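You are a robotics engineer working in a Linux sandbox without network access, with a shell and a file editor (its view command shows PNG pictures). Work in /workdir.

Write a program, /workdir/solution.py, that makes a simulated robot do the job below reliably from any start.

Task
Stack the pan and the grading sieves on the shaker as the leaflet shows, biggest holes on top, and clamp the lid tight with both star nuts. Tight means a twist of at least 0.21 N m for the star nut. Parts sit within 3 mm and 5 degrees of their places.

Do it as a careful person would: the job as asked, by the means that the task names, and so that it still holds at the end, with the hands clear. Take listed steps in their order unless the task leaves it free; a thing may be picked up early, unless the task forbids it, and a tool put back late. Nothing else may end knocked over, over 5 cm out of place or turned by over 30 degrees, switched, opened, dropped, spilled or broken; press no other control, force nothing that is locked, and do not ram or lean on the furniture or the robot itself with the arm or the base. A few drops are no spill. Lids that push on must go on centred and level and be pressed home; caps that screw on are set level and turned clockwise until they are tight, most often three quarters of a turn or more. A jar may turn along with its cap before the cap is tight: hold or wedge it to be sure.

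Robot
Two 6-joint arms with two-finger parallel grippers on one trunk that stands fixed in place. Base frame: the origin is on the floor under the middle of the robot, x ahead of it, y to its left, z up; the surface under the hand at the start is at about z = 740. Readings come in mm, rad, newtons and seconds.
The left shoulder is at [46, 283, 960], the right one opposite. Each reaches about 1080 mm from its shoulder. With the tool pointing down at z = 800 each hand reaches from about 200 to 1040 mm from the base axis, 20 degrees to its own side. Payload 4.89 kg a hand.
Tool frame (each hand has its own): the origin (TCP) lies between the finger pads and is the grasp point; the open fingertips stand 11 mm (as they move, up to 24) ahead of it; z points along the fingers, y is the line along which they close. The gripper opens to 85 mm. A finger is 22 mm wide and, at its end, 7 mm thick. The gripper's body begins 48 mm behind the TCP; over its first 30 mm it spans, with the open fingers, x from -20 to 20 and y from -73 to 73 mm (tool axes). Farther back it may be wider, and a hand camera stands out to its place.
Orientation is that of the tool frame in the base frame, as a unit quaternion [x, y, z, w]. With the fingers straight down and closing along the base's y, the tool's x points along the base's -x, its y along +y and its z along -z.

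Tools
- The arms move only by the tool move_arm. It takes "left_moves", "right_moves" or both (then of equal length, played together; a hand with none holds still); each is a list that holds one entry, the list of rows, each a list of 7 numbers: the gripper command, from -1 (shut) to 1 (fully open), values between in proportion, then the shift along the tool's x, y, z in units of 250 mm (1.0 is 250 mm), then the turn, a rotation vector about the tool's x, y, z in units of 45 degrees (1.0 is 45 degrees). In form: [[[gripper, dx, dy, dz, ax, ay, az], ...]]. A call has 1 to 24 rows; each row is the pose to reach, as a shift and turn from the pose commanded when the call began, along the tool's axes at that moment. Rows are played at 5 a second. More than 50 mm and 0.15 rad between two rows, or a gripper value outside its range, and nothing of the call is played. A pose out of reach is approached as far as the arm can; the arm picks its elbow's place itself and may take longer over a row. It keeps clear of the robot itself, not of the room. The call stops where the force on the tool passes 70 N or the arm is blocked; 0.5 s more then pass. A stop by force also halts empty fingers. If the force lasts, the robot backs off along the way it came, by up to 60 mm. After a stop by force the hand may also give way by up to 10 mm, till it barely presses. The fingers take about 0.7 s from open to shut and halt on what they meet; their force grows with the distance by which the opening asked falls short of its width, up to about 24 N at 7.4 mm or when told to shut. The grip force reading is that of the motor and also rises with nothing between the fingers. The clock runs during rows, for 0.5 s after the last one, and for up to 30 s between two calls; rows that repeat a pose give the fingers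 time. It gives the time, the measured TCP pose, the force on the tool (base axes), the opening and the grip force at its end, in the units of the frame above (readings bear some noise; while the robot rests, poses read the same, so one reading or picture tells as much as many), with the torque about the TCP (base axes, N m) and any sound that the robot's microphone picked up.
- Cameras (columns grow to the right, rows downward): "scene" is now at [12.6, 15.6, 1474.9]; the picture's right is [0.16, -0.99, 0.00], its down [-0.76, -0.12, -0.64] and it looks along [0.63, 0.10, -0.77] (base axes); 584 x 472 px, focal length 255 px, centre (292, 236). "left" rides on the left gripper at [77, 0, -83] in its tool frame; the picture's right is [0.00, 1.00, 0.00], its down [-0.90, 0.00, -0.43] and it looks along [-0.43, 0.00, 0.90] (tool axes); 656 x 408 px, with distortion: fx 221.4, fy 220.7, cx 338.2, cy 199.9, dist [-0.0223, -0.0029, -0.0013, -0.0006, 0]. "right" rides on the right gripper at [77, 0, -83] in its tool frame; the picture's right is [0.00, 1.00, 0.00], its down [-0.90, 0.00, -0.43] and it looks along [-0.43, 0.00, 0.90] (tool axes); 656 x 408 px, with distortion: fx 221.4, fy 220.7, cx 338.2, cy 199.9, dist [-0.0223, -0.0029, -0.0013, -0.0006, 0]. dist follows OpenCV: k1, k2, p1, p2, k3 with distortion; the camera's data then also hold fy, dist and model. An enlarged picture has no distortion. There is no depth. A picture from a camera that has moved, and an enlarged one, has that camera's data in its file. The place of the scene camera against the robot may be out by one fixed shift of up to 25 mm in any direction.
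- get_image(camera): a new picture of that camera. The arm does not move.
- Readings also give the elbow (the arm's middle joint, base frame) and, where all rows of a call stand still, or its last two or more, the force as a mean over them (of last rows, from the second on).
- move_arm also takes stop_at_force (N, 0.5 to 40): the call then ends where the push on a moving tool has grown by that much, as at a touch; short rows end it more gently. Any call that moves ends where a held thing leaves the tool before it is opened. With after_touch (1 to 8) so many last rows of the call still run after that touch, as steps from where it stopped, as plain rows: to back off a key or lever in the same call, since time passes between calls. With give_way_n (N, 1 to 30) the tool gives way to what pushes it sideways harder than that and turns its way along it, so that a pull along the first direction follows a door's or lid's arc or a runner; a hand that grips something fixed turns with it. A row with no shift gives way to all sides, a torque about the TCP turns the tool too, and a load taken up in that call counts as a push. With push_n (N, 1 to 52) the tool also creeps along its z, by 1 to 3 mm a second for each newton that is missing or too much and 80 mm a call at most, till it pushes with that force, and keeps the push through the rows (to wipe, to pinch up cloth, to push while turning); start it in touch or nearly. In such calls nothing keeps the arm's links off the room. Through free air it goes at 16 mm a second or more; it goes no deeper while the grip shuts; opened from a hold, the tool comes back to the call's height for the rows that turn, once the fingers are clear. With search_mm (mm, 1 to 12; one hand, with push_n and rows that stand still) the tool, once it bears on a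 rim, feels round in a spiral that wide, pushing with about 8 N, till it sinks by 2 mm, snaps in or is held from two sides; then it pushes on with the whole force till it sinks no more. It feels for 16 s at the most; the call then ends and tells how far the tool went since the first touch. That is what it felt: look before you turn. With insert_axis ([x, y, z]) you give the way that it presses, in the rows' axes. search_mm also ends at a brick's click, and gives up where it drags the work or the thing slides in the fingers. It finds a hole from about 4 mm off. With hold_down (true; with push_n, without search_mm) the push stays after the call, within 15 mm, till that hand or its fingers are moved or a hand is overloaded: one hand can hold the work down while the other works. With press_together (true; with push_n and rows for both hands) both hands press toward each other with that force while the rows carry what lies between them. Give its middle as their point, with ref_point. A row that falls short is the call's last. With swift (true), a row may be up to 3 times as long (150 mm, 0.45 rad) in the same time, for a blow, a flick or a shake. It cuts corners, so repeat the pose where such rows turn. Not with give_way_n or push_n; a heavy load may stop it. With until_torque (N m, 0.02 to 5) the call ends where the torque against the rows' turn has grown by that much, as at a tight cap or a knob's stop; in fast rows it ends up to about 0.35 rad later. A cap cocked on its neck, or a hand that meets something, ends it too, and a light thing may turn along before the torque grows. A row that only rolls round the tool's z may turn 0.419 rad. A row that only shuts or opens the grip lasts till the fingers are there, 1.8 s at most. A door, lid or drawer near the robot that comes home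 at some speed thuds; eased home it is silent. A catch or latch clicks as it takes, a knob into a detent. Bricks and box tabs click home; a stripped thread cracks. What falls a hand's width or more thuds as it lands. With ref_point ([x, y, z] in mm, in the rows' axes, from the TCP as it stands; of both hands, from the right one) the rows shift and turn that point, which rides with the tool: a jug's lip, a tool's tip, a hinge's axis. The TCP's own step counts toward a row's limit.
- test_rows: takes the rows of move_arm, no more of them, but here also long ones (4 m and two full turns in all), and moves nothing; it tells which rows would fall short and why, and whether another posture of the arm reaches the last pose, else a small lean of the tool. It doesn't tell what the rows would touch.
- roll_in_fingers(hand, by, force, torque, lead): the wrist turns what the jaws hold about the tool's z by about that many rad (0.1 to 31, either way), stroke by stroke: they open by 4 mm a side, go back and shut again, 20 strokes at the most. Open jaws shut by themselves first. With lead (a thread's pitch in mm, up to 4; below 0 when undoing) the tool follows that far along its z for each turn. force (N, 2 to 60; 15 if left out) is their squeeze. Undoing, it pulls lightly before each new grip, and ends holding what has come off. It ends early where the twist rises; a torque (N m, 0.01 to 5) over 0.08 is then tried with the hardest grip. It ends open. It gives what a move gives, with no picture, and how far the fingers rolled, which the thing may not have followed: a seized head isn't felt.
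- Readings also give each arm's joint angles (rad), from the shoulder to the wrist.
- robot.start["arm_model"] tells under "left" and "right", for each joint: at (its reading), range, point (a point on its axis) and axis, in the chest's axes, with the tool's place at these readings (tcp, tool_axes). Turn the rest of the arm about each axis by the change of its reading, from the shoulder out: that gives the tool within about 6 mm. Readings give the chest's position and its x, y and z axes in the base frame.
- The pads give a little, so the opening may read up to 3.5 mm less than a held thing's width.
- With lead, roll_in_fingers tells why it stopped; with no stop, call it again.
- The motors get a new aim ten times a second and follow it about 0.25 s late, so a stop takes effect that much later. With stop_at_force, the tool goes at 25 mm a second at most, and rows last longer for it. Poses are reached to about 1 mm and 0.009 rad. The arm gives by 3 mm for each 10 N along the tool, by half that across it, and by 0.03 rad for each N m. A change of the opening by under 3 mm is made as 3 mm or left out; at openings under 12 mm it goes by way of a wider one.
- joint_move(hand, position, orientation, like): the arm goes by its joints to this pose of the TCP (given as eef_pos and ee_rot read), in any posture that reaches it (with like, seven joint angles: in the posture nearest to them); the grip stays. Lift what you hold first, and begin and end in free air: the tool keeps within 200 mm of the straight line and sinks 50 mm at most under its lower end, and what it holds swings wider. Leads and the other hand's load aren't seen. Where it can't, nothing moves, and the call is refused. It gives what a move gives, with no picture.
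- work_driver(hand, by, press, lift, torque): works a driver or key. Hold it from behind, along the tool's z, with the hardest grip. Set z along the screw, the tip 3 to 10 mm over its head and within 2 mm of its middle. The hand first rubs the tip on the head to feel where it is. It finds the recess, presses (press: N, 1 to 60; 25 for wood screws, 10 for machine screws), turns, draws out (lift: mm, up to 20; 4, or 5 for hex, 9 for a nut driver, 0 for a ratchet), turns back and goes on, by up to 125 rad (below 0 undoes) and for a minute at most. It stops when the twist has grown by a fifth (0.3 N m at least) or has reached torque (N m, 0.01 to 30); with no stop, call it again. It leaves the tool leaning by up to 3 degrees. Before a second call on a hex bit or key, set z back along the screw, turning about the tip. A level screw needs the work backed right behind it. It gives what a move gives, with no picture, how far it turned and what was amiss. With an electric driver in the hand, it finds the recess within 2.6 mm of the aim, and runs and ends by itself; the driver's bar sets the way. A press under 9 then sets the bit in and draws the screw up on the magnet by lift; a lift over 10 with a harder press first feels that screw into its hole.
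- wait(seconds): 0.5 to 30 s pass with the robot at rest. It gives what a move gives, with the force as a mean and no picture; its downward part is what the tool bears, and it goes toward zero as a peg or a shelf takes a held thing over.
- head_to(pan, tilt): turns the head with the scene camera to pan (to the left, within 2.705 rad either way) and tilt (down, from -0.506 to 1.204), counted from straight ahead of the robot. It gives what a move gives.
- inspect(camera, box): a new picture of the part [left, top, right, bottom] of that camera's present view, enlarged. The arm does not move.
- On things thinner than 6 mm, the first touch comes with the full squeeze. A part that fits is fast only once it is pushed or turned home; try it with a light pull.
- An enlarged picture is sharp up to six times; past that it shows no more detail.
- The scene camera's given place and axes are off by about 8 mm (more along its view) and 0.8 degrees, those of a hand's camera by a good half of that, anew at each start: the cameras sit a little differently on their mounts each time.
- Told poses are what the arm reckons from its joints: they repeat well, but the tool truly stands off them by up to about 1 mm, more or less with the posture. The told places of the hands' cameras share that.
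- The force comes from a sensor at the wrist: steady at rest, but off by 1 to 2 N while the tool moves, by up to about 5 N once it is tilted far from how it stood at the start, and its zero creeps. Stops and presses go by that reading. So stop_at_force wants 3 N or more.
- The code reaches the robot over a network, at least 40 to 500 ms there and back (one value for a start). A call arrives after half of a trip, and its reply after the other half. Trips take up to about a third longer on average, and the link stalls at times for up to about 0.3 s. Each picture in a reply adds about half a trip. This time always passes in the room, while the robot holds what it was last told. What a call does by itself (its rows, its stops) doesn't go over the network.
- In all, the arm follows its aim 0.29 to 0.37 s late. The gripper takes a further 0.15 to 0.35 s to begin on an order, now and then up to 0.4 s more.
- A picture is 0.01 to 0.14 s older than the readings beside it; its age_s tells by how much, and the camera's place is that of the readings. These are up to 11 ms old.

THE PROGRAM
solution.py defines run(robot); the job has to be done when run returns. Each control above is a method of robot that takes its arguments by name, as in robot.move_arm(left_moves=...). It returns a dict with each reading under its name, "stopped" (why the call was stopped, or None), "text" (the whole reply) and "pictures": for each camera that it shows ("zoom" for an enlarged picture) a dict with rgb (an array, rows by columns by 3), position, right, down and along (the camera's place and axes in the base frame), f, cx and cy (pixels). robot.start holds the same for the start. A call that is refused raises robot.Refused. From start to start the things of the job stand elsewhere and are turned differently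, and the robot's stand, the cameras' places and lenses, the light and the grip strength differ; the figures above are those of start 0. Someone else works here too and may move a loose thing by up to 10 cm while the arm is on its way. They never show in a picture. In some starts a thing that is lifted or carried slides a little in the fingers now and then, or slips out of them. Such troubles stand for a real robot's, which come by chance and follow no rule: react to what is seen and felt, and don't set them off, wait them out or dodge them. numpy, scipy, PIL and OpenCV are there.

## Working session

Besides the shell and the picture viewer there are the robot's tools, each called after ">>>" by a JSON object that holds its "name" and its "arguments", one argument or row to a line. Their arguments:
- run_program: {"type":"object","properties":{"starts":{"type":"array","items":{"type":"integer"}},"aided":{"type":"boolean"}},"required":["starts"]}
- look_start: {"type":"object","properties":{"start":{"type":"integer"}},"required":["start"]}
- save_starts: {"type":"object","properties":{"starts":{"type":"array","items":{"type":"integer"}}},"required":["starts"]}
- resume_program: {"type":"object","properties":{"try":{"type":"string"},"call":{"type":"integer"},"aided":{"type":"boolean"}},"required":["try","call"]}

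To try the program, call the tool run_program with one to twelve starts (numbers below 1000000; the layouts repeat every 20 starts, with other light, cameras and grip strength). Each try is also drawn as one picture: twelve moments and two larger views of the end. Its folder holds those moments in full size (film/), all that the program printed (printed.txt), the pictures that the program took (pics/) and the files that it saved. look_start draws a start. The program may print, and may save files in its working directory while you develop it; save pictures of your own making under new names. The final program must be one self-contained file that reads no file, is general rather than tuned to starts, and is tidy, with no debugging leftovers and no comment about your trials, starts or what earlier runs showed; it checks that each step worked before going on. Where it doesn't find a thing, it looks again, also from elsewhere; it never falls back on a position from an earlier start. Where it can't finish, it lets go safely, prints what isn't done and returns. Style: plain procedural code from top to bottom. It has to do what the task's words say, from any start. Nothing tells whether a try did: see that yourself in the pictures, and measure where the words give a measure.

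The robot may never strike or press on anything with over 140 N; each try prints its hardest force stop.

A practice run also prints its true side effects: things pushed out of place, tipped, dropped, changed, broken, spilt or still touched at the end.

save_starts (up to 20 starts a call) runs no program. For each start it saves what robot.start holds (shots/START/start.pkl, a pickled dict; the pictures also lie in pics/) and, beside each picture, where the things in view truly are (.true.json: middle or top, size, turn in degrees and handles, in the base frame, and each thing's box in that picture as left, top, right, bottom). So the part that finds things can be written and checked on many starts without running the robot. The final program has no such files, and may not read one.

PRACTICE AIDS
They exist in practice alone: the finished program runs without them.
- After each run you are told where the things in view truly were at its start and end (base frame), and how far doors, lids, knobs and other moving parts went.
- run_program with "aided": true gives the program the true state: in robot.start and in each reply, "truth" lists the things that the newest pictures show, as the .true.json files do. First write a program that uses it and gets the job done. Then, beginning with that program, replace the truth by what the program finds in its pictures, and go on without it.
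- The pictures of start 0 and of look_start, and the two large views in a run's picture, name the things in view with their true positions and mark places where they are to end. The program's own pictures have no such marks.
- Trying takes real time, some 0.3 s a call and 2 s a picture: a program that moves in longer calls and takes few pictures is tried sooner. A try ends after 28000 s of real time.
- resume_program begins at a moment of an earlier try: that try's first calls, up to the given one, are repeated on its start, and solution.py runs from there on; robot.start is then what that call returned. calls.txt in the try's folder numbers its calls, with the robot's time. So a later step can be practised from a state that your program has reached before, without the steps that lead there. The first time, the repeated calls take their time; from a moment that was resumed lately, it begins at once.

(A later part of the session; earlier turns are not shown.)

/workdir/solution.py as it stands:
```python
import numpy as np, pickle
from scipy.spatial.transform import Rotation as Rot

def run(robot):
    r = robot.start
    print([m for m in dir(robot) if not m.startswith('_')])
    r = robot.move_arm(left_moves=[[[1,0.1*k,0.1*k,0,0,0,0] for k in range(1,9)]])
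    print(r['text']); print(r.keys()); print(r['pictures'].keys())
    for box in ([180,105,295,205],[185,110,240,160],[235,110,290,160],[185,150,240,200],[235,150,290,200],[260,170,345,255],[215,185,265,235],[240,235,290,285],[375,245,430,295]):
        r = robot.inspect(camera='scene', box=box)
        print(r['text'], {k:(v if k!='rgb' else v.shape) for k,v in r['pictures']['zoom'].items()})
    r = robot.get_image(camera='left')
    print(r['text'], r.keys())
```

>>> {"name": "run_program", "arguments": {
  "starts": [0],
  "aided": true
}}

```text
start 0: the program ran to its end; ended at 5 s after 11 calls; force stops 0; side effects: none; picture: runs/002_start0/film.png
truly, at the start (base frame, mm): catch pan middle [524.0, -284.0, 757.0], turned 66.0 degrees; grading sieve middle [818.0, 119.0, 757.0], turned 83.0 degrees; grading sieve middle [563.0, -63.0, 757.0], turned 108.0 degrees; grading sieve middle [378.0, 386.0, 757.0], turned 173.0 degrees; grading sieve middle [732.0, -218.0, 757.0], turned 21.0 degrees; grading sieve middle [506.0, 179.0, 757.0], turned 75.0 degrees; clamp lid middle [723.0, 331.0, 760.0], turned -17.0 degrees; star nut middle [809.0, -45.0, 750.0], turned -9.0 degrees; star nut middle [827.0, 9.0, 750.0], turned -97.0 degrees
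truly, at the end (base frame, mm): catch pan middle [524.0, -284.0, 757.0], turned 66.0 degrees; grading sieve middle [818.0, 119.0, 757.0], turned 83.0 degrees; grading sieve middle [563.0, -63.0, 757.0], turned 108.0 degrees; grading sieve middle [378.0, 386.0, 757.0], turned 173.0 degrees; grading sieve middle [732.0, -218.0, 757.0], turned 21.0 degrees; grading sieve middle [506.0, 179.0, 757.0], turned 75.0 degrees; clamp lid middle [723.0, 331.0, 760.0], turned -17.0 degrees; star nut middle [809.0, -45.0, 750.0], turned -9.0 degrees; star nut middle [827.0, 9.0, 750.0], turned -97.0 degrees
, 3)}
9.44 times; it has an f, cx and cy of its own {'position': array([  12.6,   15.6, 1474.9]), 'right': array([ 0.1562, -0.9877,  0.    ]), 'down': array([-0.7569, -0.1197, -0.6425]), 'along': array([ 0.6346,  0.1003, -0.7663]), 'f': 2403.9, 'cx': 1042.5, 'cy': 1189.4, 'age_s': 0.035, 'rgb': (472, 584, 3)}
9.44 times; it has an f, cx and cy of its own {'position': array([  12.6,   15.6, 1474.9]), 'right': array([ 0.1562, -0.9877,  0.    ]), 'down': array([-0.7569, -0.1197, -0.6425]), 'along': array([ 0.6346,  0.1003, -0.7663]), 'f': 2403.9, 'cx': 570.5, 'cy': 1189.4, 'age_s': 0.019, 'rgb': (472, 584, 3)}
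9.44 times; it has an f, cx and cy of its own {'position': array([  12.6,   15.6, 1474.9]), 'right': array([ 0.1562, -0.9877,  0.    ]), 'down': array([-0.7569, -0.1197, -0.6425]), 'along': array([ 0.6346,  0.1003, -0.7663]), 'f': 2403.9, 'cx': 1042.5, 'cy': 811.8, 'age_s': 0.024, 'rgb': (472, 584, 3)}
9.44 times; it has an f, cx and cy of its own {'position': array([  12.6,   15.6, 1474.9]), 'right': array([ 0.1562, -0.9877,  0.    ]), 'down': array([-0.7569, -0.1197, -0.6425]), 'along': array([ 0.6346,  0.1003, -0.7663]), 'f': 2403.9, 'cx': 570.5, 'cy': 811.8, 'age_s': 0.032, 'rgb': (472, 584, 3)}
5.55 times; it has an f, cx and cy of its own {'position': array([  12.6,   15.6, 1474.9]), 'right': array([ 0.1562, -0.9877,  0.    ]), 'down': array([-0.7569, -0.1197, -0.6425]), 'along': array([ 0.6346,  0.1003, -0.7663]), 'f': 1414.1, 'cx': 233.7, 'cy': 366.5, 'age_s': 0.039, 'rgb': (472, 584, 3)}
9.44 times; it has an f, cx and cy of its own {'position': array([  12.6,   15.6, 1474.9]), 'right': array([ 0.1562, -0.9877,  0.    ]), 'down': array([-0.7569, -0.1197, -0.6425]), 'along': array([ 0.6346,  0.1003, -0.7663]), 'f': 2403.9, 'cx': 782.9, 'cy': 481.4, 'age_s': 0.047, 'rgb': (472, 584, 3)}
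9.44 times; it has an f, cx and cy of its own {'position': array([  12.6,   15.6, 1474.9]), 'right': array([ 0.1562, -0.9877,  0.    ]), 'down': array([-0.7569, -0.1197, -0.6425]), 'along': array([ 0.6346,  0.1003, -0.7663]), 'f': 2403.9, 'cx': 546.9, 'cy': 9.4, 'age_s': 0.022, 'rgb': (472, 584, 3)}
9.44 times; it has an f, cx and cy of its own {'position': array([  12.6,   15.6, 1474.9]), 'right': array([ 0.1562, -0.9877,  0.    ]), 'down': array([-0.7569, -0.1197, -0.6425]), 'along': array([ 0.6346,  0.1003, -0.7663]), 'f': 2403.9, 'cx': -751.1, 'cy': -85.0, 'age_s': 0.039, 'rgb': (472, 584, 3)}
taken dict_keys(['stopped', 'text', 'taken', 'truth', 'pictures'])
```

```bash
cd /workdir; ls -R runs/002_start0; head -c 3000 runs/002_start0/printed.txt; cat runs/002_start0/calls.txt | cut -c1-200
cat > mont.py <<'EOF'
import sys
from PIL import Image
out=sys.argv[1]; cols=int(sys.argv[2]); sc=float(sys.argv[3]); fs=sys.argv[4:]
ims=[Image.open(f).convert('RGB') for f in fs]
ims=[i.resize((int(i.width*sc),int(i.height*sc)),Image.LANCZOS) for i in ims]
w=max(i.width for i in ims);h=max(i.height for i in ims)
rows=(len(ims)+cols-1)//cols
M=Image.new('RGB',(w*cols,h*rows))
for k,i in enumerate(ims): M.paste(i,((k%cols)*w,(k//cols)*h))
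M.save(out)
EOF
python3 mont.py /tmp/a.png 3 1 runs/002_start0/pics/*zoom*.png
```

```text
runs/002_start0:
calls.txt
film
film.png
pics
printed.txt
solution.py

runs/002_start0/film:
00_0s.png
01_0s.png
02_0s.png
03_0s.png
04_0s.png
05_0s.png
06_5s.png
07_5s.png
08_5s.png
09_5s.png
10_5s.png
11_5s.png

runs/002_start0/pics:
000_left.json
000_left.png
000_right.json
000_right.png
000_scene.json
000_scene.png
002_zoom.json
002_zoom.png
003_zoom.json
003_zoom.png
004_zoom.json
004_zoom.png
005_zoom.json
005_zoom.png
006_zoom.json
006_zoom.png
007_zoom.json
007_zoom.png
008_zoom.json
008_zoom.png
009_zoom.json
009_zoom.png
010_zoom.json
010_zoom.png
011_left.json
011_left.png
['Refused', 'start']
time_s: 2.5
left_eef_pos: [306.7, 438.8, 1173.7]
left_ee_rot: [0.001, 1.0, 0.0, 0.002]
left_ft_force: [0.6, -1.0, 0.4]
left_ft_torque: [0.14, 0.1, -0.01]
left_width: 85.1
left_finger_force: 0.0
left_joint angles: [-0.651, -0.674, 0.0, 1.925, 1.253, 1.567, -0.653]
left_elbow: [-147.0, 253.0, 1292.0]
right_eef_pos: [586.8, -302.6, 1164.0]
right_ee_rot: [0.0, 1.0, 0.0, 0.0]
right_ft_force: [-0.1, 0.1, 0.1]
right_ft_torque: [-0.01, -0.01, 0.0]
right_width: 85.1
right_finger_force: 0.0
right_joint angles: [-0.031, 0.073, 0.0, 1.44, 1.513, 1.571, -0.031]
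right_elbow: [92.1, -414.0, 1383.9]
left joints allow a turn about the tool's z of: [2.269, -3.665]
chest position: [-0.1, 0.0, 960.1]
chest axes: [[1.0, 0.0, 0.0], [0.0, 1.0, 0.0], [0.0, 0.0, 1.0]]
head pan, tilt: [0.157, 0.873]
dict_keys(['stopped', 'text', 'time_s', 'left_eef_pos', 'left_ee_rot', 'left_ft_force', 'left_ft_torque', 'left_width', 'left_finger_force', 'left_joint angles', 'left_elbow', 'right_eef_pos', 'right_ee_rot', 'right_ft_force', 'right_ft_torque', 'right_width', 'right_finger_force', 'right_joint angles', 'right_elbow', "left joints allow a turn about the tool's z of", 'chest position', 'chest axes', 'head pan, tilt', 'truth', 'pictures'])
dict_keys([])
4.72 times; it has an f, cx and cy of its own {'position': array([  12.6,   15.6, 1474.9]), 'right': array([ 0.1562, -0.9877,  0.    ]), 'down': array([-0.7569, -0.1197, -0.6425]), 'along': array([ 0.6346,  0.1004, -0.7663]), 'f': 1202.0, 'cx': 549.2, 'cy': 618.3, 'age_s': 0.027, 'rgb': (472, 584, 3)}
9.44 times; it has an f, cx and cy of its own {'position': array([  12.6,   15.6, 1474.9]), 'right': array([ 0.1562, -0.9877,  0.    ]), 'down': array([-0.7569, -0.1197, -0.6425]), 'along': array([ 0.6346,  0.1003, -0.7663]), 'f': 2403.9, 'cx': 1042.5, 'cy': 1189.4, 'age_s': 0.035, 'rgb': (472, 584, 3)}
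9.44 times; it has an f, cx and cy of its own {'position': array([  12.6,   15.6, 1474.9]), 'right': array([ 0.1562, -0.9877,  0.    ]), 'down': array([-0.7569, -0.1197, -0.6425]), 'along': array([ 0.6346,  0.1003, -0.7663]), 'f': 2403.9, 'cx': 570.5, 'cy': 1189.4, 'age_s': 0.019, 'rgb': (472, 584, 3)}
9.44 times; it has an f, cx and cy of its own {'position': array([  12.6,   15.6, 1474.9]), 'right': array([ 0.1562, -0.9877,  0.    ]), 'down': array([-0.7569, -0.1197, -0.6425]), 'along': array([ 0.6346,  0.1003, -0.7663]), 'f': 2403.9, 'cx': 1042.5, 'cy': 811.8, 'age_s': 0.024, 'rgb': (472, 584, 3)}
9.44 times; it has an f, cx and cy of its own {'position': array([  12.6,   15.6, 1474.9]), 'right': array([ 0.1562, -0.9877,  0.    ]), 'down': array([-0.7569, -0.1197, -0.6425]), 'along': array([ 0.6346,  0.1003, -0.7663]), 'f': 2403.9, 'cx': 570.5, 'cy': 811.8, 'age_s': 0.032, 'rgb': (472, 584, 3)}
5.55 times; it has an f, cx and cy of its own {'position': array([  12.6,   15.6, 1474.9]), 'right': array([ 0.1562, -0.9877,  0.    ]), 'down': array([-0.7569, -0.1197, -0.6425]), 'along': array([ 0.6346,  0.1003, -0.71 2.5 s move_arm
2 2.7 s inspect
3 2.9 s inspect
4 3.2 s inspect
5 3.4 s inspect
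6 3.7 s inspect
7 3.9 s inspect
8 4.2 s inspect
9 4.4 s inspect
10 4.6 s inspect
11 4.9 s get_image
```

View /tmp/a.png

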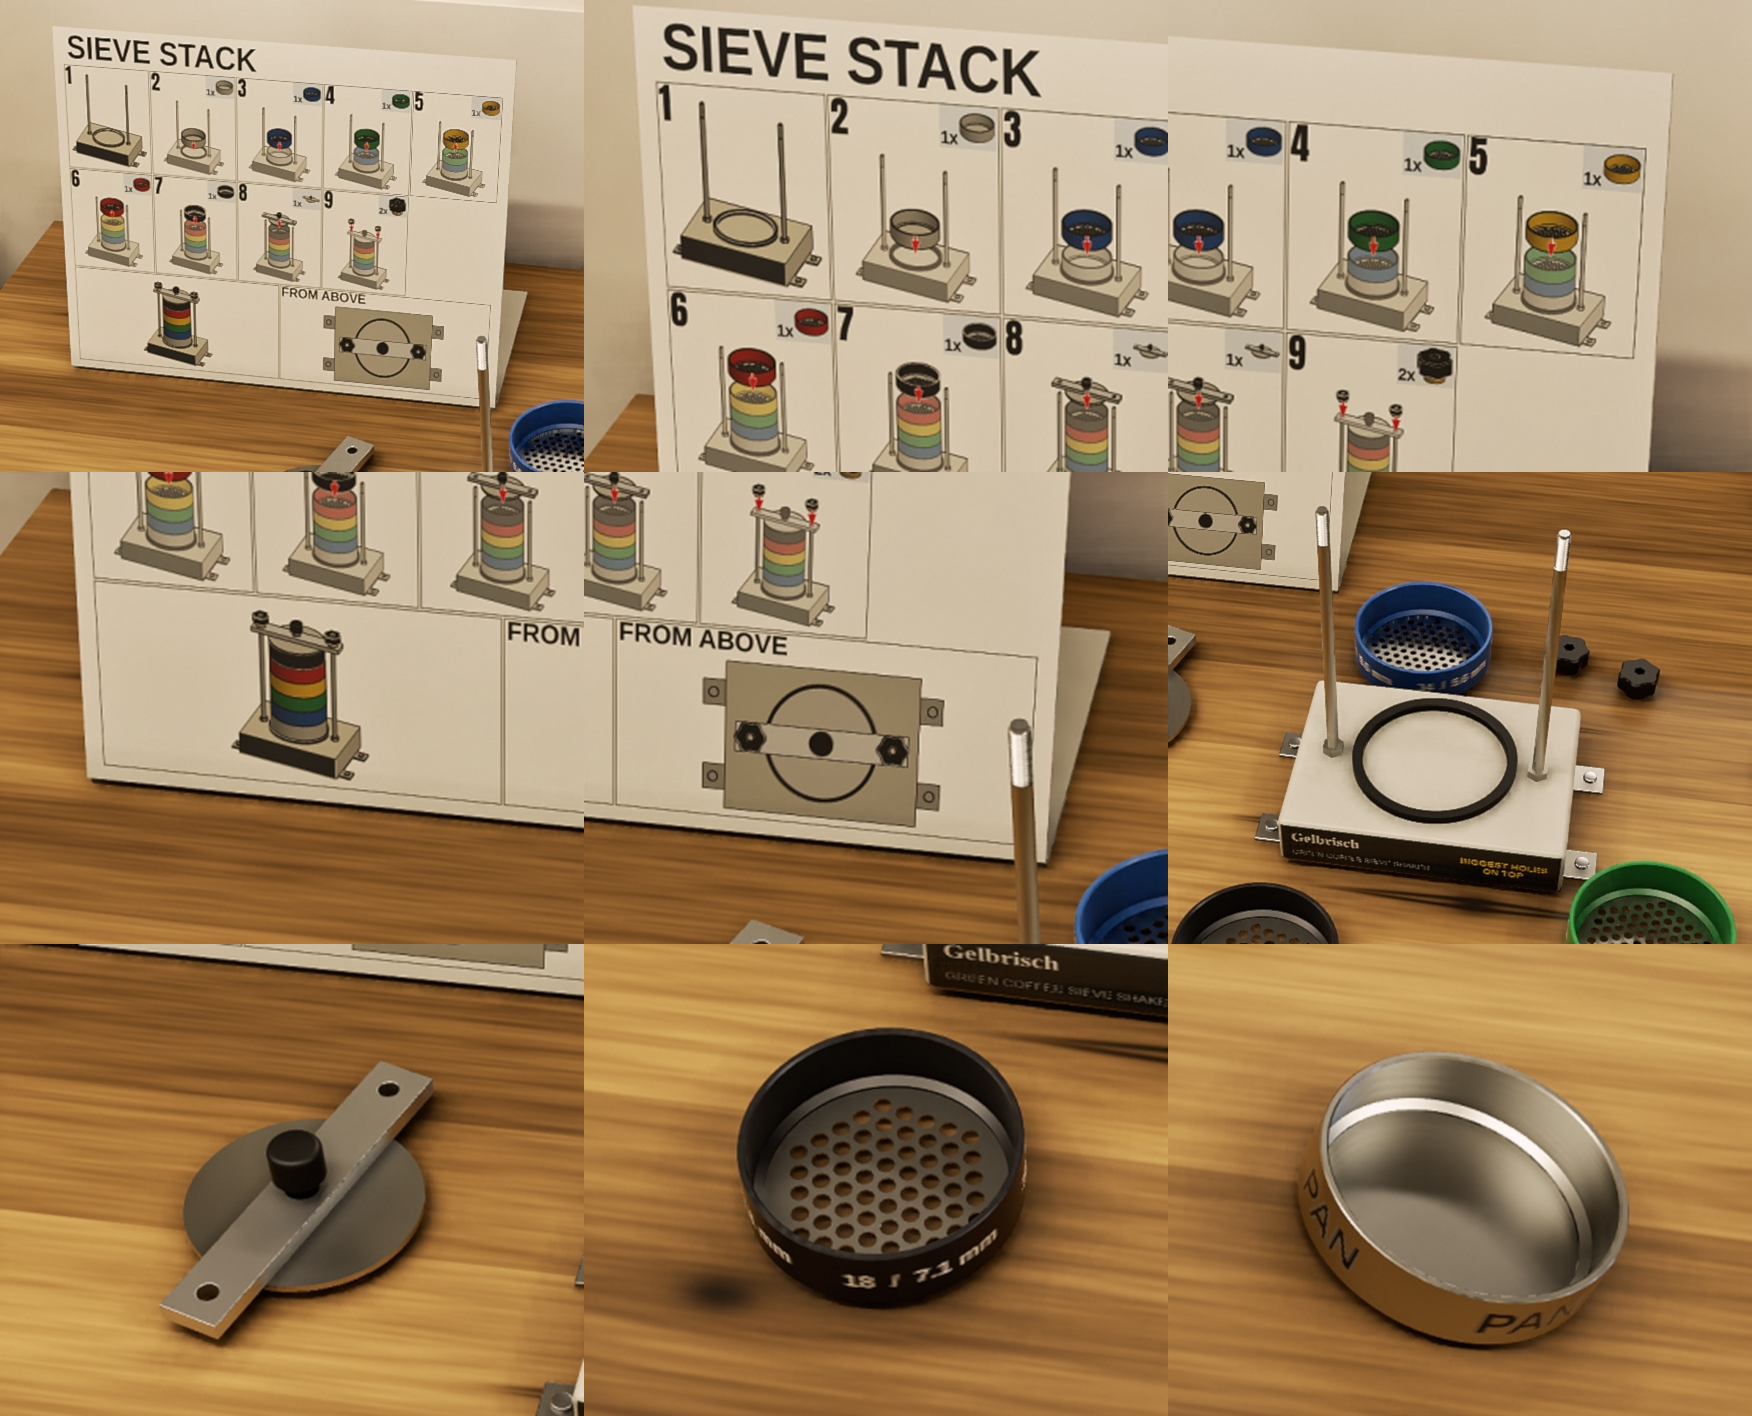

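```bash
cd /workdir; mkdir -p dev; cat > dev/util.py <<'EOF'
import numpy as np, json, cv2, pickle
def load(path):
    d=json.load(open(path.replace('.png','.json')))
    for k in ('position','right','down','along','dist'):
        if k in d: d[k]=np.array(d[k],float)
    d['rgb']=cv2.cvtColor(cv2.imread(path),cv2.COLOR_BGR2RGB)
    return d
def ray(p,u,v):
    x=(u-p['cx'])/p['f']; y=(v-p['cy'])/p.get('fy',p['f'])
    return p['right']*x+p['down']*y+p['along']
def onz(p,u,v,z):
    r=ray(p,u,v); return p['position']+r*(z-p['position'][2])/r[2]
EOF
python3 -c "
import sys; sys.path.insert(0,'dev')
from util import *
p=load('runs/002_start0/pics/007_zoom.png')
for z in (770,780,790):
    print(z,[onz(p,u-1168,v-472,z).round(1) for u,v in ((1435,760),(1333,748),(1538,774),(1281,823),(1566,858),(1579,711))])
print(onz(p,1283-1168,858-472,740),onz(p,1560-1168,892-472,740))
for z in (970,980,990,1000): print(z,onz(p,1322-1168,510-472,z),onz(p,1564-1168,534-472,z))
from scipy.spatial.transform import Rotation as R
for s in range(20):
    d=pickle.load(open(f'shots/{s}/start.pkl','rb'))
    out=[]
    for h in ('left','right'):
        p=d['pictures'][h]; Rt=np.array(d['arm_model'][h]['tool_axes']).T
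        out.append(((Rt.T@(p['position']-d[h+'_eef_pos'])).round(1),(Rt.T@p['along']).round(4),p['cx'],p['cy'], d['arm_model'][h]['point'][0]))
    if s<6: print(s,out)
    t=json.load(open(f'shots/{s}/pics/000_scene.true.json'))['things']
    print(s,[(int(np.hypot(x['centre'][0]-60,x['centre'][1]-420)),int(np.hypot(x['centre'][0]-60,x['centre'][1]+420))) for x in t])
"
```

```text
770 [array([668.9,  96.3, 770. ]), array([669.2, 167.2, 770. ]), array([667. ,  25.7, 770. ]), array([597.1, 188.2, 770. ]), array([596.7,   1. , 770. ]), array([731.5,   2.9, 770. ])]
780 [array([659.6,  95.2, 780. ]), array([659.8, 165. , 780. ]), array([657.7,  25.6, 780. ]), array([588.8, 185.8, 780. ]), array([588.4,   1.2, 780. ]), array([721.3,   3.1, 780. ])]
790 [array([650.3,  94. , 790. ]), array([650.5, 162.9, 790. ]), array([648.4,  25.4, 790. ]), array([580.5, 183.3, 790. ]), array([580.1,   1.4, 790. ]), array([711.1,   3.3, 790. ])]
[591.91463236 187.72759315 740.        ] [592.12011257   1.84681546 740.        ]
970 [668.53469855 165.97422753 970.        ] [668.30845278  25.82280495 970.        ]
980 [655.54332009 162.99593029 980.        ] [655.32155532  25.62033307 980.        ]
990 [642.55194163 160.01763305 990.        ] [642.33465786  25.4178612  990.        ]
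1000 [ 629.56056316  157.03933582 1000.        ] [ 629.3477604    25.21538932 1000.        ]
0 [(array([ 77.2,   0.4, -83.1]), array([-4.302e-01,  5.000e-04,  9.028e-01]), 338.2, 199.9, [60.0, 420.0, 0.0]), (array([ 77.6,  -2.2, -83.4]), array([-4.303e-01,  4.000e-04,  9.026e-01]), 338.2, 199.9, [60.0, -420.0, 0.0])]
0 [(843, 483), (815, 930), (697, 616), (319, 866), (926, 701), (506, 746), (668, 1001), (881, 837), (870, 878)]
1 [(array([ 77.3,  -0.1, -83.2]), array([-4.292e-01,  7.000e-04,  9.032e-01]), 338.2, 199.9, [60.0, 420.0, 0.0]), (array([ 75.7,  -1.1, -83. ]), array([-4.289e-01,  9.000e-04,  9.033e-01]), 338.2, 199.9, [60.0, -420.0, 0.0])]
1 [(833, 722), (727, 1062), (699, 580), (594, 1106), (996, 863), (470, 855), (756, 1218), (811, 1047), (846, 968)]
2 [(array([ 77.1,  -0.1, -82.9]), array([-4.300e-01, -6.000e-04,  9.029e-01]), 338.2, 199.9, [60.0, 420.0, 0.0]), (array([ 76. ,  -0.8, -83.1]), array([-4.300e-01, -7.000e-04,  9.029e-01]), 338.2, 199.9, [60.0, -420.0, 0.0])]
2 [(913, 556), (888, 1008), (958, 796), (563, 922), (1124, 841), (575, 789), (779, 1172), (730, 954), (645, 743)]
3 [(array([ 76.8,   0.3, -83.7]), array([-4.299e-01, -3.000e-04,  9.028e-01]), 338.2, 199.9, [60.0, 420.0, 0.0]), (array([ 78.1,  -0.2, -83.2]), array([-4.299e-01, -1.000e-04,  9.029e-01]), 338.2, 199.9, [60.0, -420.0, 0.0])]
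3 [(910, 535), (1051, 1035), (860, 677), (660, 1045), (1195, 856), (696, 946), (866, 1179), (989, 891), (990, 797)]
4 [(array([ 76.3,   0.3, -83.3]), array([-4.300e-01, -5.000e-04,  9.027e-01]), 338.2, 199.9, [60.0, 420.0, 0.0]), (array([ 78.4,   1.4, -83.4]), array([-4.305e-01, -4.000e-04,  9.026e-01]), 338.2, 199.9, [60.0, -420.0, 0.0])]
4 [(954, 551), (685, 953), (747, 612), (406, 912), (941, 915), (541, 717), (691, 1080), (625, 627), (786, 857)]
5 [(array([ 76.8,   0.4, -83.3]), array([-4.300e-01,  3.000e-04,  9.027e-01]), 338.2, 199.9, [60.0, 420.0, 0.0]), (array([ 78. ,  -0.6, -83.1]), array([-0.4301, -0.    ,  0.9028]), 338.2, 199.9, [60.0, -420.0, 0.0])]
5 [(873, 473), (839, 898), (619, 568), (361, 840), (1027, 622), (512, 754), (646, 1018), (873, 748), (900, 834)]
6 [(977, 422), (634, 545), (764, 482), (578, 940), (1102, 742), (560, 674), (754, 925), (1014, 750), (922, 575)]
7 [(892, 498), (748, 953), (786, 561), (375, 918), (1037, 730), (588, 596), (560, 848), (824, 874), (928, 761)]
8 [(866, 521), (639, 940), (852, 730), (429, 996), (1026, 772), (470, 818), (701, 1113), (887, 922), (830, 830)]
9 [(892, 580), (951, 1040), (810, 661), (524, 1031), (1069, 941), (590, 906), (774, 1156), (897, 842), (921, 745)]
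10 [(804, 472), (943, 872), (596, 594), (502, 950), (1084, 865), (580, 772), (807, 1144), (824, 742), (824, 620)]
11 [(904, 560), (564, 697), (678, 597), (400, 879), (941, 782), (869, 1001), (714, 1136), (820, 643)]
12 [(991, 611), (878, 855), (587, 638), (446, 914), (742, 519), (497, 805), (661, 989), (992, 757), (785, 631)]
13 [(997, 551), (823, 1010), (816, 540), (493, 820), (1085, 864), (673, 858), (766, 1129), (946, 927), (746, 677)]
14 [(929, 676), (818, 1124), (677, 662), (600, 1063), (1051, 977), (593, 807), (790, 1235), (934, 1065), (940, 857)]
15 [(999, 468), (512, 829), (823, 557), (565, 1012), (1052, 775), (964, 878), (706, 949), (643, 608), (908, 736)]
16 [(855, 488), (719, 887), (597, 526), (411, 781), (990, 636), (531, 669), (666, 997), (909, 671), (912, 809)]
17 [(796, 382), (694, 932), (625, 491), (473, 959), (919, 574), (513, 805), (650, 1052), (841, 869), (853, 783)]
18 [(935, 640), (734, 1016), (728, 568), (542, 1040), (972, 809), (534, 800), (750, 1153), (917, 890), (662, 703)]
19 [(966, 620), (670, 904), (866, 869), (402, 967), (625, 415), (414, 678), (668, 1056), (539, 576), (742, 526)]
```

View /workdir/runs/002_start0/film.png

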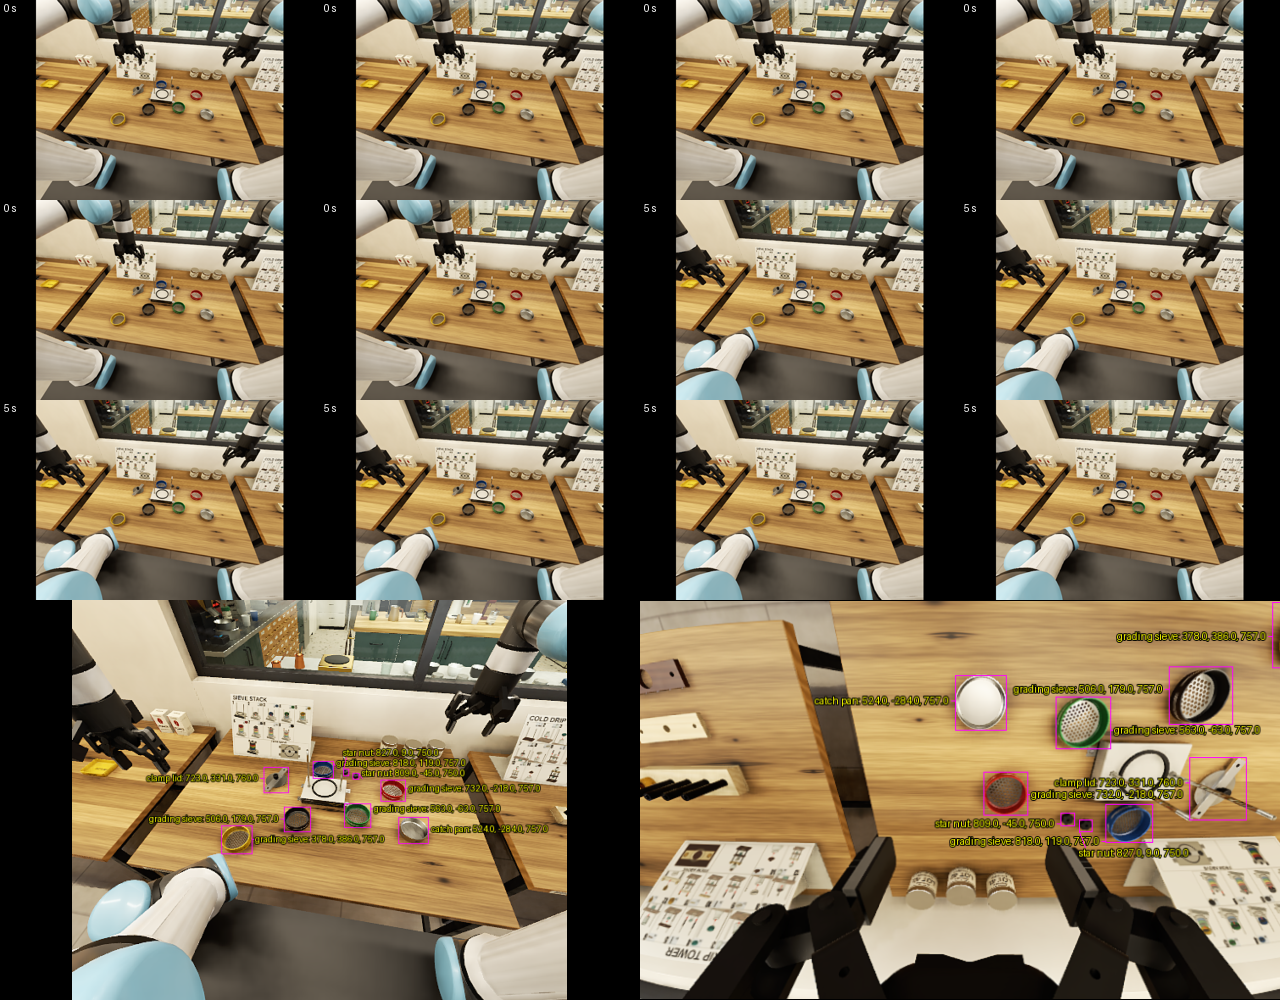

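```bash
cd /workdir; cat > dev/base.py <<'EOF'
import numpy as np, json
from scipy.spatial.transform import Rotation as Rot

class Log:
    def __init__(s, robot):
        s.r=robot; s.start=robot.start; s.Refused=robot.Refused; s.n=0; s.f=open('log.jsonl','w'); s.put('start',{},robot.start)
    def put(s,name,kw,r):
        d={k:v for k,v in r.items() if k not in ('pictures',)}
        s.f.write(json.dumps(dict(n=s.n,name=name,kw=kw,r=d),default=lambda o:o.tolist() if hasattr(o,'tolist') else str(o))+'\n'); s.f.flush()
    def __getattr__(s,name):
        def call(**kw):
            r=getattr(s.r,name)(**kw); s.n+=1; s.put(name,kw,r); return r
        return call

S={}
def down(yaw,tilt=0):
    return Rot.from_euler('z',yaw,degrees=True).as_matrix()@np.diag([-1.,1,-1])@Rot.from_euler('y',tilt,degrees=True).as_matrix()
def pose(h):
    return np.array(S['r'][h+'_eef_pos']),Rot.from_quat(S['r'][h+'_ee_rot']).as_matrix()
def goto(h,p,R=None,g=None,step=45,**kw):
    if g is not None: S['g'+h]=g
    g=S['g'+h]
    while True:
        p0,R0=pose(h)
        if R is None: R=R0
        d=R0.T@(np.array(p,float)-p0); w=Rot.from_matrix(R0.T@R).as_rotvec()
        n=max(1,int(np.ceil(max(np.linalg.norm(d)/step,np.linalg.norm(w)/0.14))))
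        ts=list(np.arange(1,n+1)/n)[:22]
        ts+= [ts[-1]]*2
        rows=[[g,*(d*t/250),*(w*t/(np.pi/4))] for t in ts]
        S['r']=S['robot'].move_arm(**{h+'_moves':[rows]},**kw)
        if S['r']['stopped']: print('STOPPED',S['r']['stopped']); break
        if n<=22: break
    return S['r']
def grip(h,g):
    S['g'+h]=g
    S['r']=S['robot'].move_arm(**{h+'_moves':[[[g,0,0,0,0,0,0]]*3]})
    return S['r']
CP=np.array([77,0,-83.]); CR=np.array([[0,1,0],[-.9028,0,-.43],[-.43,0,.9028]]).T
def zoom(h,X,rad):
    p,R=pose(h); c=(R@CR).T@(np.array(X,float)-p-R@CP)
    x,y=c[:2]/c[2]; r2=x*x+y*y
    u,v=338.2+221.4*x,199.9+220.7*y; b=max(34,221*rad/c[2]*np.sqrt(1+r2))
    try:
        return S['robot'].inspect(camera=h,box=[float(max(0,u-b)),float(max(0,v-b)),float(min(656,u+b)),float(min(408,v+b))])
    except S['robot'].Refused as e: print('refused',e)
def szoom(X,rad):
    p=S['robot'].start['pictures']['scene'] if 'scene' in S['robot'].start['pictures'] else S['scene']
    d=np.array(X,float)-p['position']; z=d@p['along']
    u,v=p['cx']+p['f']*(d@p['right'])/z,p['cy']+p['f']*(d@p['down'])/z; b=p['f']*rad/z
    return S['robot'].inspect(camera='scene',box=[u-b,v-b,u+b,v+b])
def view(h,X,dist,yaw,tilt=0,ang=20):
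    R=down(yaw,tilt); a=np.radians(ang)
    p=np.array(X,float)-R@(CP+dist*np.array([-np.sin(a),0,np.cos(a)]))
    goto(h,p,R)
def init(robot):
    S['robot']=Log(robot); S['r']=robot.start; S['gleft']=S['gright']=1
    return S['robot']
def show(tag,h):
    r=S['r']; print(tag,r['time_s'],r[h+'_eef_pos'],r[h+'_ee_rot'],'F',r[h+'_ft_force'],'T',r[h+'_ft_torque'],'w',r[h+'_width'],r[h+'_finger_force'],r['stopped'])
EOF
cat dev/base.py > solution.py; cat >> solution.py <<'EOF'
def run(robot):
    robot=init(robot)
    szoom(np.array(robot.start['right_eef_pos'])+[-30,0,90],140)
    C=np.array([660,95,780.]); P=[[660,165,977],[660,25,977]]
    goto('left',[500,-60,1330],down(-90,-30))
    zoom('left',[560,-300,1250],130)
    goto('left',[500,200,1170],down(0))
    for h,yaws in (('left',(0,-60,-120,60)),('right',(0,60,120,-60))):
        for yaw in yaws:
            R=down(yaw)
            goto(h,np.array([660,95,1030.])+R@[-30,0,0],R); show('v',h)
            robot.get_image(camera=h)
            zoom(h,C,75); zoom(h,P[0],22); zoom(h,P[1],22)
        goto(h,[550,300 if h=='left' else -250,1050],down(0))
        if h=='left':
            for X,rad,d in (([723,331,755],100,230),([378,386,760],65,180)):
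                for yaw,ang in ((0,5),(-45,40),(-100,30)):
                    view(h,X,d if ang<35 else d+40,yaw,0,ang); show('v',h); zoom(h,X,rad)
            goto(h,[450,450,1050],down(0))
        else:
            for X,rad,d in (([524,-284,760],65,180),([732,-218,760],65,180),([809,-45,752],25,170)):
                for yaw,ang in ((0,5),(45,40),(100,30)):
                    view(h,X,d if ang<35 else d+40,yaw,0,ang); show('v',h); zoom(h,X,rad)
EOF
```

```text
(no output)
```

>>> {"name": "run_program", "arguments": {
  "starts": [0],
  "aided": true
}}

```text
start 0: the program ran to its end; ended at 98 s after 79 calls; force stops 0; side effects: none; picture: runs/003_start0/film.png
truly, at the start (base frame, mm): catch pan middle [524.0, -284.0, 757.0], turned 66.0 degrees; grading sieve middle [818.0, 119.0, 757.0], turned 83.0 degrees; grading sieve middle [563.0, -63.0, 757.0], turned 108.0 degrees; grading sieve middle [378.0, 386.0, 757.0], turned 173.0 degrees; grading sieve middle [732.0, -218.0, 757.0], turned 21.0 degrees; grading sieve middle [506.0, 179.0, 757.0], turned 75.0 degrees; clamp lid middle [723.0, 331.0, 760.0], turned -17.0 degrees; star nut middle [809.0, -45.0, 750.0], turned -9.0 degrees; star nut middle [827.0, 9.0, 750.0], turned -97.0 degrees
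truly, at the end (base frame, mm): catch pan middle [524.0, -284.0, 757.0], turned 66.0 degrees; grading sieve middle [818.0, 119.0, 757.0], turned 83.0 degrees; grading sieve middle [563.0, -63.0, 757.0], turned 108.0 degrees; grading sieve middle [378.0, 386.0, 757.0], turned 173.0 degrees; grading sieve middle [732.0, -218.0, 757.0], turned 21.0 degrees; grading sieve middle [506.0, 179.0, 757.0], turned 75.0 degrees; clamp lid middle [723.0, 331.0, 760.0], turned -17.0 degrees; star nut middle [809.0, -45.0, 750.0], turned -9.0 degrees; star nut middle [827.0, 9.0, 750.0], turned -97.0 degrees; lot tin middle [1050.0, -210.0, 777.0], turned -82.0 degrees; lot tin middle [1030.0, -330.0, 777.0], turned -92.0 degrees
, 69.2, 1029.9] [0.499, 0.866, 0.0, 0.0] F [0.8, 0.9, 0.0] T [-0.12, 0.15, 0.0] w 85.1 0.1 None
v 17.7 [644.6, 68.9, 1030.0] [0.868, 0.497, 0.002, 0.001] F [0.7, -0.4, -0.1] T [0.06, 0.13, 0.02] w 85.1 0.1 None
v 22.7 [656.7, 89.3, 1030.4] [0.994, -0.113, 0.0, -0.001] F [0.3, -0.4, -0.1] T [0.04, 0.06, -0.01] w 85.1 0.0 None
v 25.7 [656.0, 88.4, 1030.4] [0.994, -0.113, -0.001, -0.005] F [0.1, -0.3, 0.7] T [0.04, 0.02, -0.02] w 85.1 0.0 None
v 31.0 [656.8, 398.8, 877.4] [0.386, 0.923, -0.003, 0.001] F [0.3, -0.1, 0.7] T [0.02, 0.04, -0.02] w 85.1 0.1 None
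v 33.9 [729.1, 369.1, 871.2] [0.766, 0.643, 0.003, 0.0] F [-0.1, -0.4, 0.6] T [0.06, 0.01, -0.01] w 85.1 0.0 None
v 38.0 [439.3, 384.8, 856.9] [-0.002, 1.0, -0.001, -0.001] F [0.2, 0.2, 0.9] T [-0.01, 0.02, 0.0] w 85.1 0.0 None
v 40.6 [332.8, 432.6, 845.7] [0.384, 0.923, 0.0, -0.002] F [0.3, 0.4, 0.6] T [-0.04, 0.04, -0.02] w 85.1 0.1 None
v 43.5 [380.5, 398.4, 833.3] [0.765, 0.643, 0.0, 0.002] F [0.3, 0.2, 0.8] T [-0.03, 0.04, 0.01] w 85.1 0.0 None
v 50.8 [689.9, 95.2, 1029.7] [0.0, 1.0, 0.0, 0.0] F [-0.4, -0.3, -0.2] T [0.02, -0.08, 0.0] w 85.1 0.0 None
v 54.5 [675.0, 120.4, 1030.2] [-0.499, 0.866, 0.0, 0.0] F [-0.2, 0.2, 0.1] T [-0.01, -0.03, 0.01] w 85.1 0.1 None
v 58.3 [645.0, 121.1, 1029.9] [0.866, -0.5, 0.0, 0.0] F [0.1, 0.2, 0.2] T [-0.02, 0.02, 0.01] w 85.1 0.1 None
v 66.5 [674.8, 68.7, 1029.9] [0.5, 0.866, 0.0, 0.001] F [-0.7, 0.2, 0.1] T [-0.03, -0.09, 0.01] w 85.1 0.0 None
v 72.6 [585.8, -283.4, 856.4] [0.002, 1.0, 0.0, 0.0] F [-0.5, -0.1, 0.1] T [0.02, -0.08, 0.02] w 85.1 0.0 None
v 75.2 [478.7, -329.8, 845.8] [-0.384, 0.923, 0.002, 0.0] F [-0.4, -0.7, -0.1] T [0.1, -0.06, 0.0] w 85.1 0.1 None
v 78.1 [526.5, -297.2, 832.7] [0.765, -0.644, 0.002, -0.002] F [-0.4, 0.0, -0.2] T [-0.01, -0.08, 0.01] w 85.1 0.0 None
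v 82.2 [792.0, -216.9, 855.3] [-0.003, 1.0, -0.002, -0.003] F [-0.4, -0.2, 0.0] T [0.03, -0.05, 0.01] w 85.1 0.0 None
v 84.8 [686.7, -263.3, 845.2] [-0.382, 0.924, 0.001, 0.004] F [-0.2, 0.0, 0.6] T [0.0, -0.04, 0.0] w 85.1 0.1 None
v 87.7 [734.3, -231.5, 832.6] [0.766, -0.643, 0.0, 0.003] F [-0.7, 0.0, 0.1] T [0.01, -0.1, 0.02] w 85.1 0.2 None
v 91.8 [871.8, -44.5, 838.3] [0.001, 1.0, 0.001, 0.001] F [-0.4, 0.0, 0.3] T [-0.01, -0.06, 0.02] w 85.1 0.1 None
v 94.4 [768.0, -86.7, 830.2] [-0.383, 0.924, 0.002, 0.0] F [-0.4, 0.5, -0.2] T [-0.06, -0.06, 0.01] w 85.1 0.1 None
v 97.3 [810.0, -52.7, 816.4] [0.766, -0.643, 0.001, 0.003] F [-0.2, -0.1, 0.8] T [-0.01, -0.05, 0.02] w 85.1 0.1 None
```

```bash
cd /workdir; ls runs/003_start0 runs/003_start0/pics/*.png | tr '\n' ' ' | sed 's#runs/003_start0/pics/##g'; cd runs/003_start0/pics; python3 /workdir/mont.py /tmp/a.png 3 0.9 001_zoom.png 004_zoom.png $(ls *.png | sed -n '6,12p')
```

```text
000_left.png 000_right.png 000_scene.png 001_zoom.png 003_zoom.png 007_left.png 008_zoom.png 009_zoom.png 010_zoom.png 013_left.png 014_zoom.png 015_zoom.png 016_zoom.png 018_left.png 019_zoom.png 020_zoom.png 021_zoom.png 025_left.png 026_zoom.png 027_zoom.png 028_zoom.png 031_zoom.png 034_zoom.png 036_zoom.png 039_zoom.png 041_zoom.png 044_zoom.png 048_right.png 049_zoom.png 050_zoom.png 051_zoom.png 053_right.png 054_zoom.png 055_zoom.png 056_zoom.png 059_right.png 060_zoom.png 061_zoom.png 062_zoom.png 066_right.png 067_zoom.png 068_zoom.png 069_zoom.png 073_zoom.png 075_zoom.png 078_zoom.png 081_zoom.png 083_zoom.png 086_zoom.png 088_zoom.png 091_zoom.png 093_zoom.png  runs/003_start0: calls.txt film film.png log.jsonl pics printed.txt solution.py Traceback (most recent call last):
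  File "/workdir/mont.py", line 4, in <module>
    ims=[Image.open(f).convert('RGB') for f in fs]
         ~~~~~~~~~~^^^
    fp = builtins.open(filename, "rb")
FileNotFoundError: [Errno 2] No such file or directory: '004_zoom.png'
```

View /tmp/a.png

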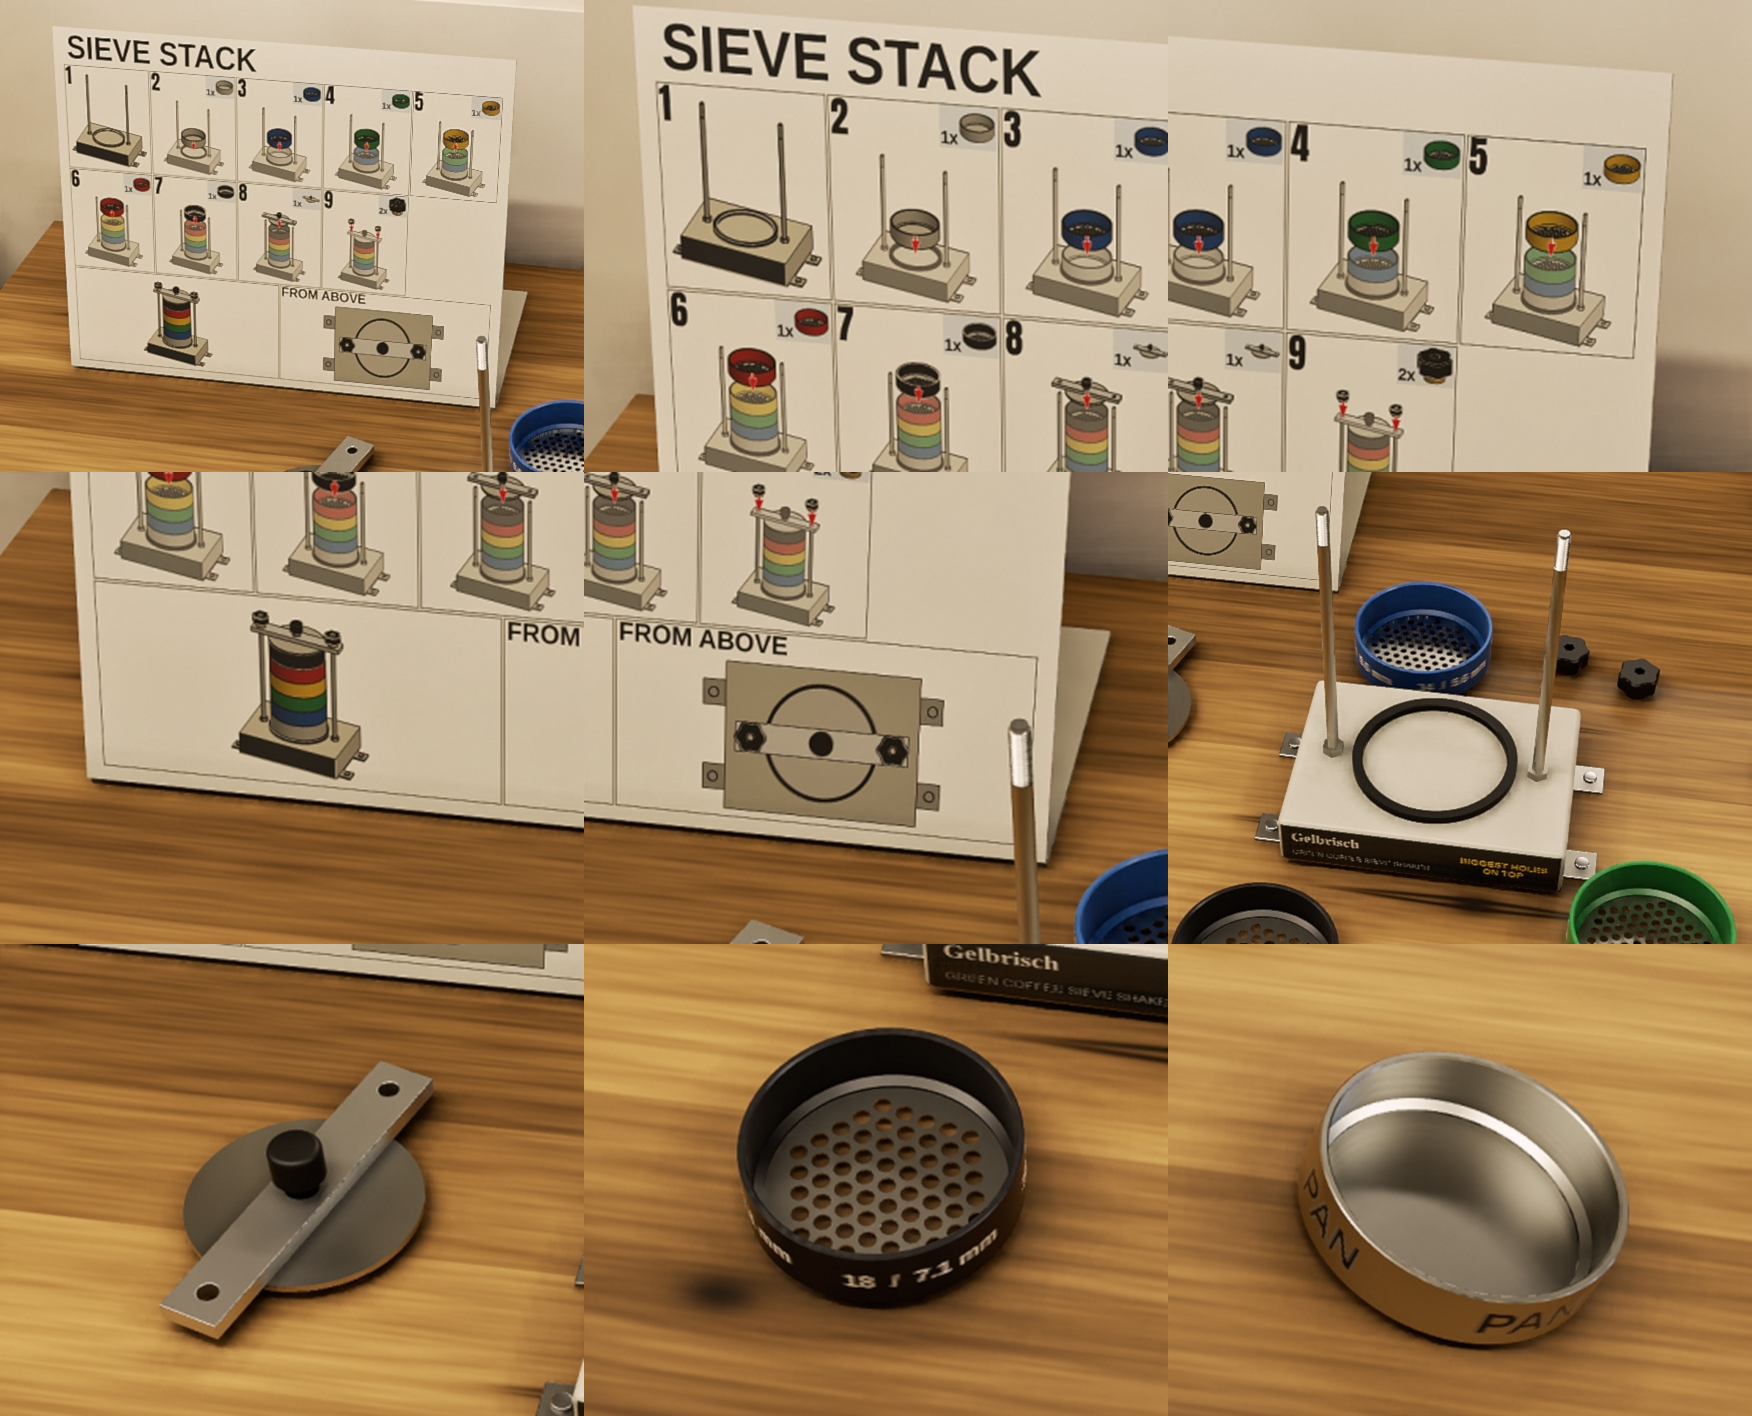

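```bash
cd /workdir/runs/003_start0/pics; head -12 ../calls.txt; python3 /workdir/mont.py /tmp/a.png 3 0.85 001_zoom.png 003_zoom.png 007_left.png 008_zoom.png 009_zoom.png 010_zoom.png 014_zoom.png 015_zoom.png 016_zoom.png;  python3 /workdir/mont.py /tmp/b.png 3 0.85 031_zoom.png 034_zoom.png 036_zoom.png 039_zoom.png 041_zoom.png 073_zoom.png 075_zoom.png 083_zoom.png 088_zoom.png 091_zoom.png 093_zoom.png 078_zoom.png; cat 008_zoom.json 009_zoom.json
```

```text
1 0.1 s inspect
2 3.8 s move_arm
3 4.0 s inspect
4 7.7 s move_arm
5 10.1 s move_arm
6 10.2 s get_image
7 10.5 s inspect
8 10.7 s inspect
9 11.0 s inspect
10 13.9 s move_arm
11 14.1 s get_image
12 14.3 s inspect
{"position": [612.7, 95.4, 1113.3], "right": [-0.0025, 1.0, -0.0015], "down": [0.903, 0.003, 0.4298], "along": [0.4298, -0.0003, -0.903], "f": 832.1, "cx": 323.6, "cy": 468.0, "age_s": 0.025}{"position": [612.7, 95.4, 1113.3], "right": [-0.0025, 1.0, -0.0015], "down": [0.903, 0.003, 0.4298], "along": [0.4298, -0.0003, -0.903], "f": 1176.5, "cx": -260.7, "cy": 333.8, "age_s": 0.042}
```

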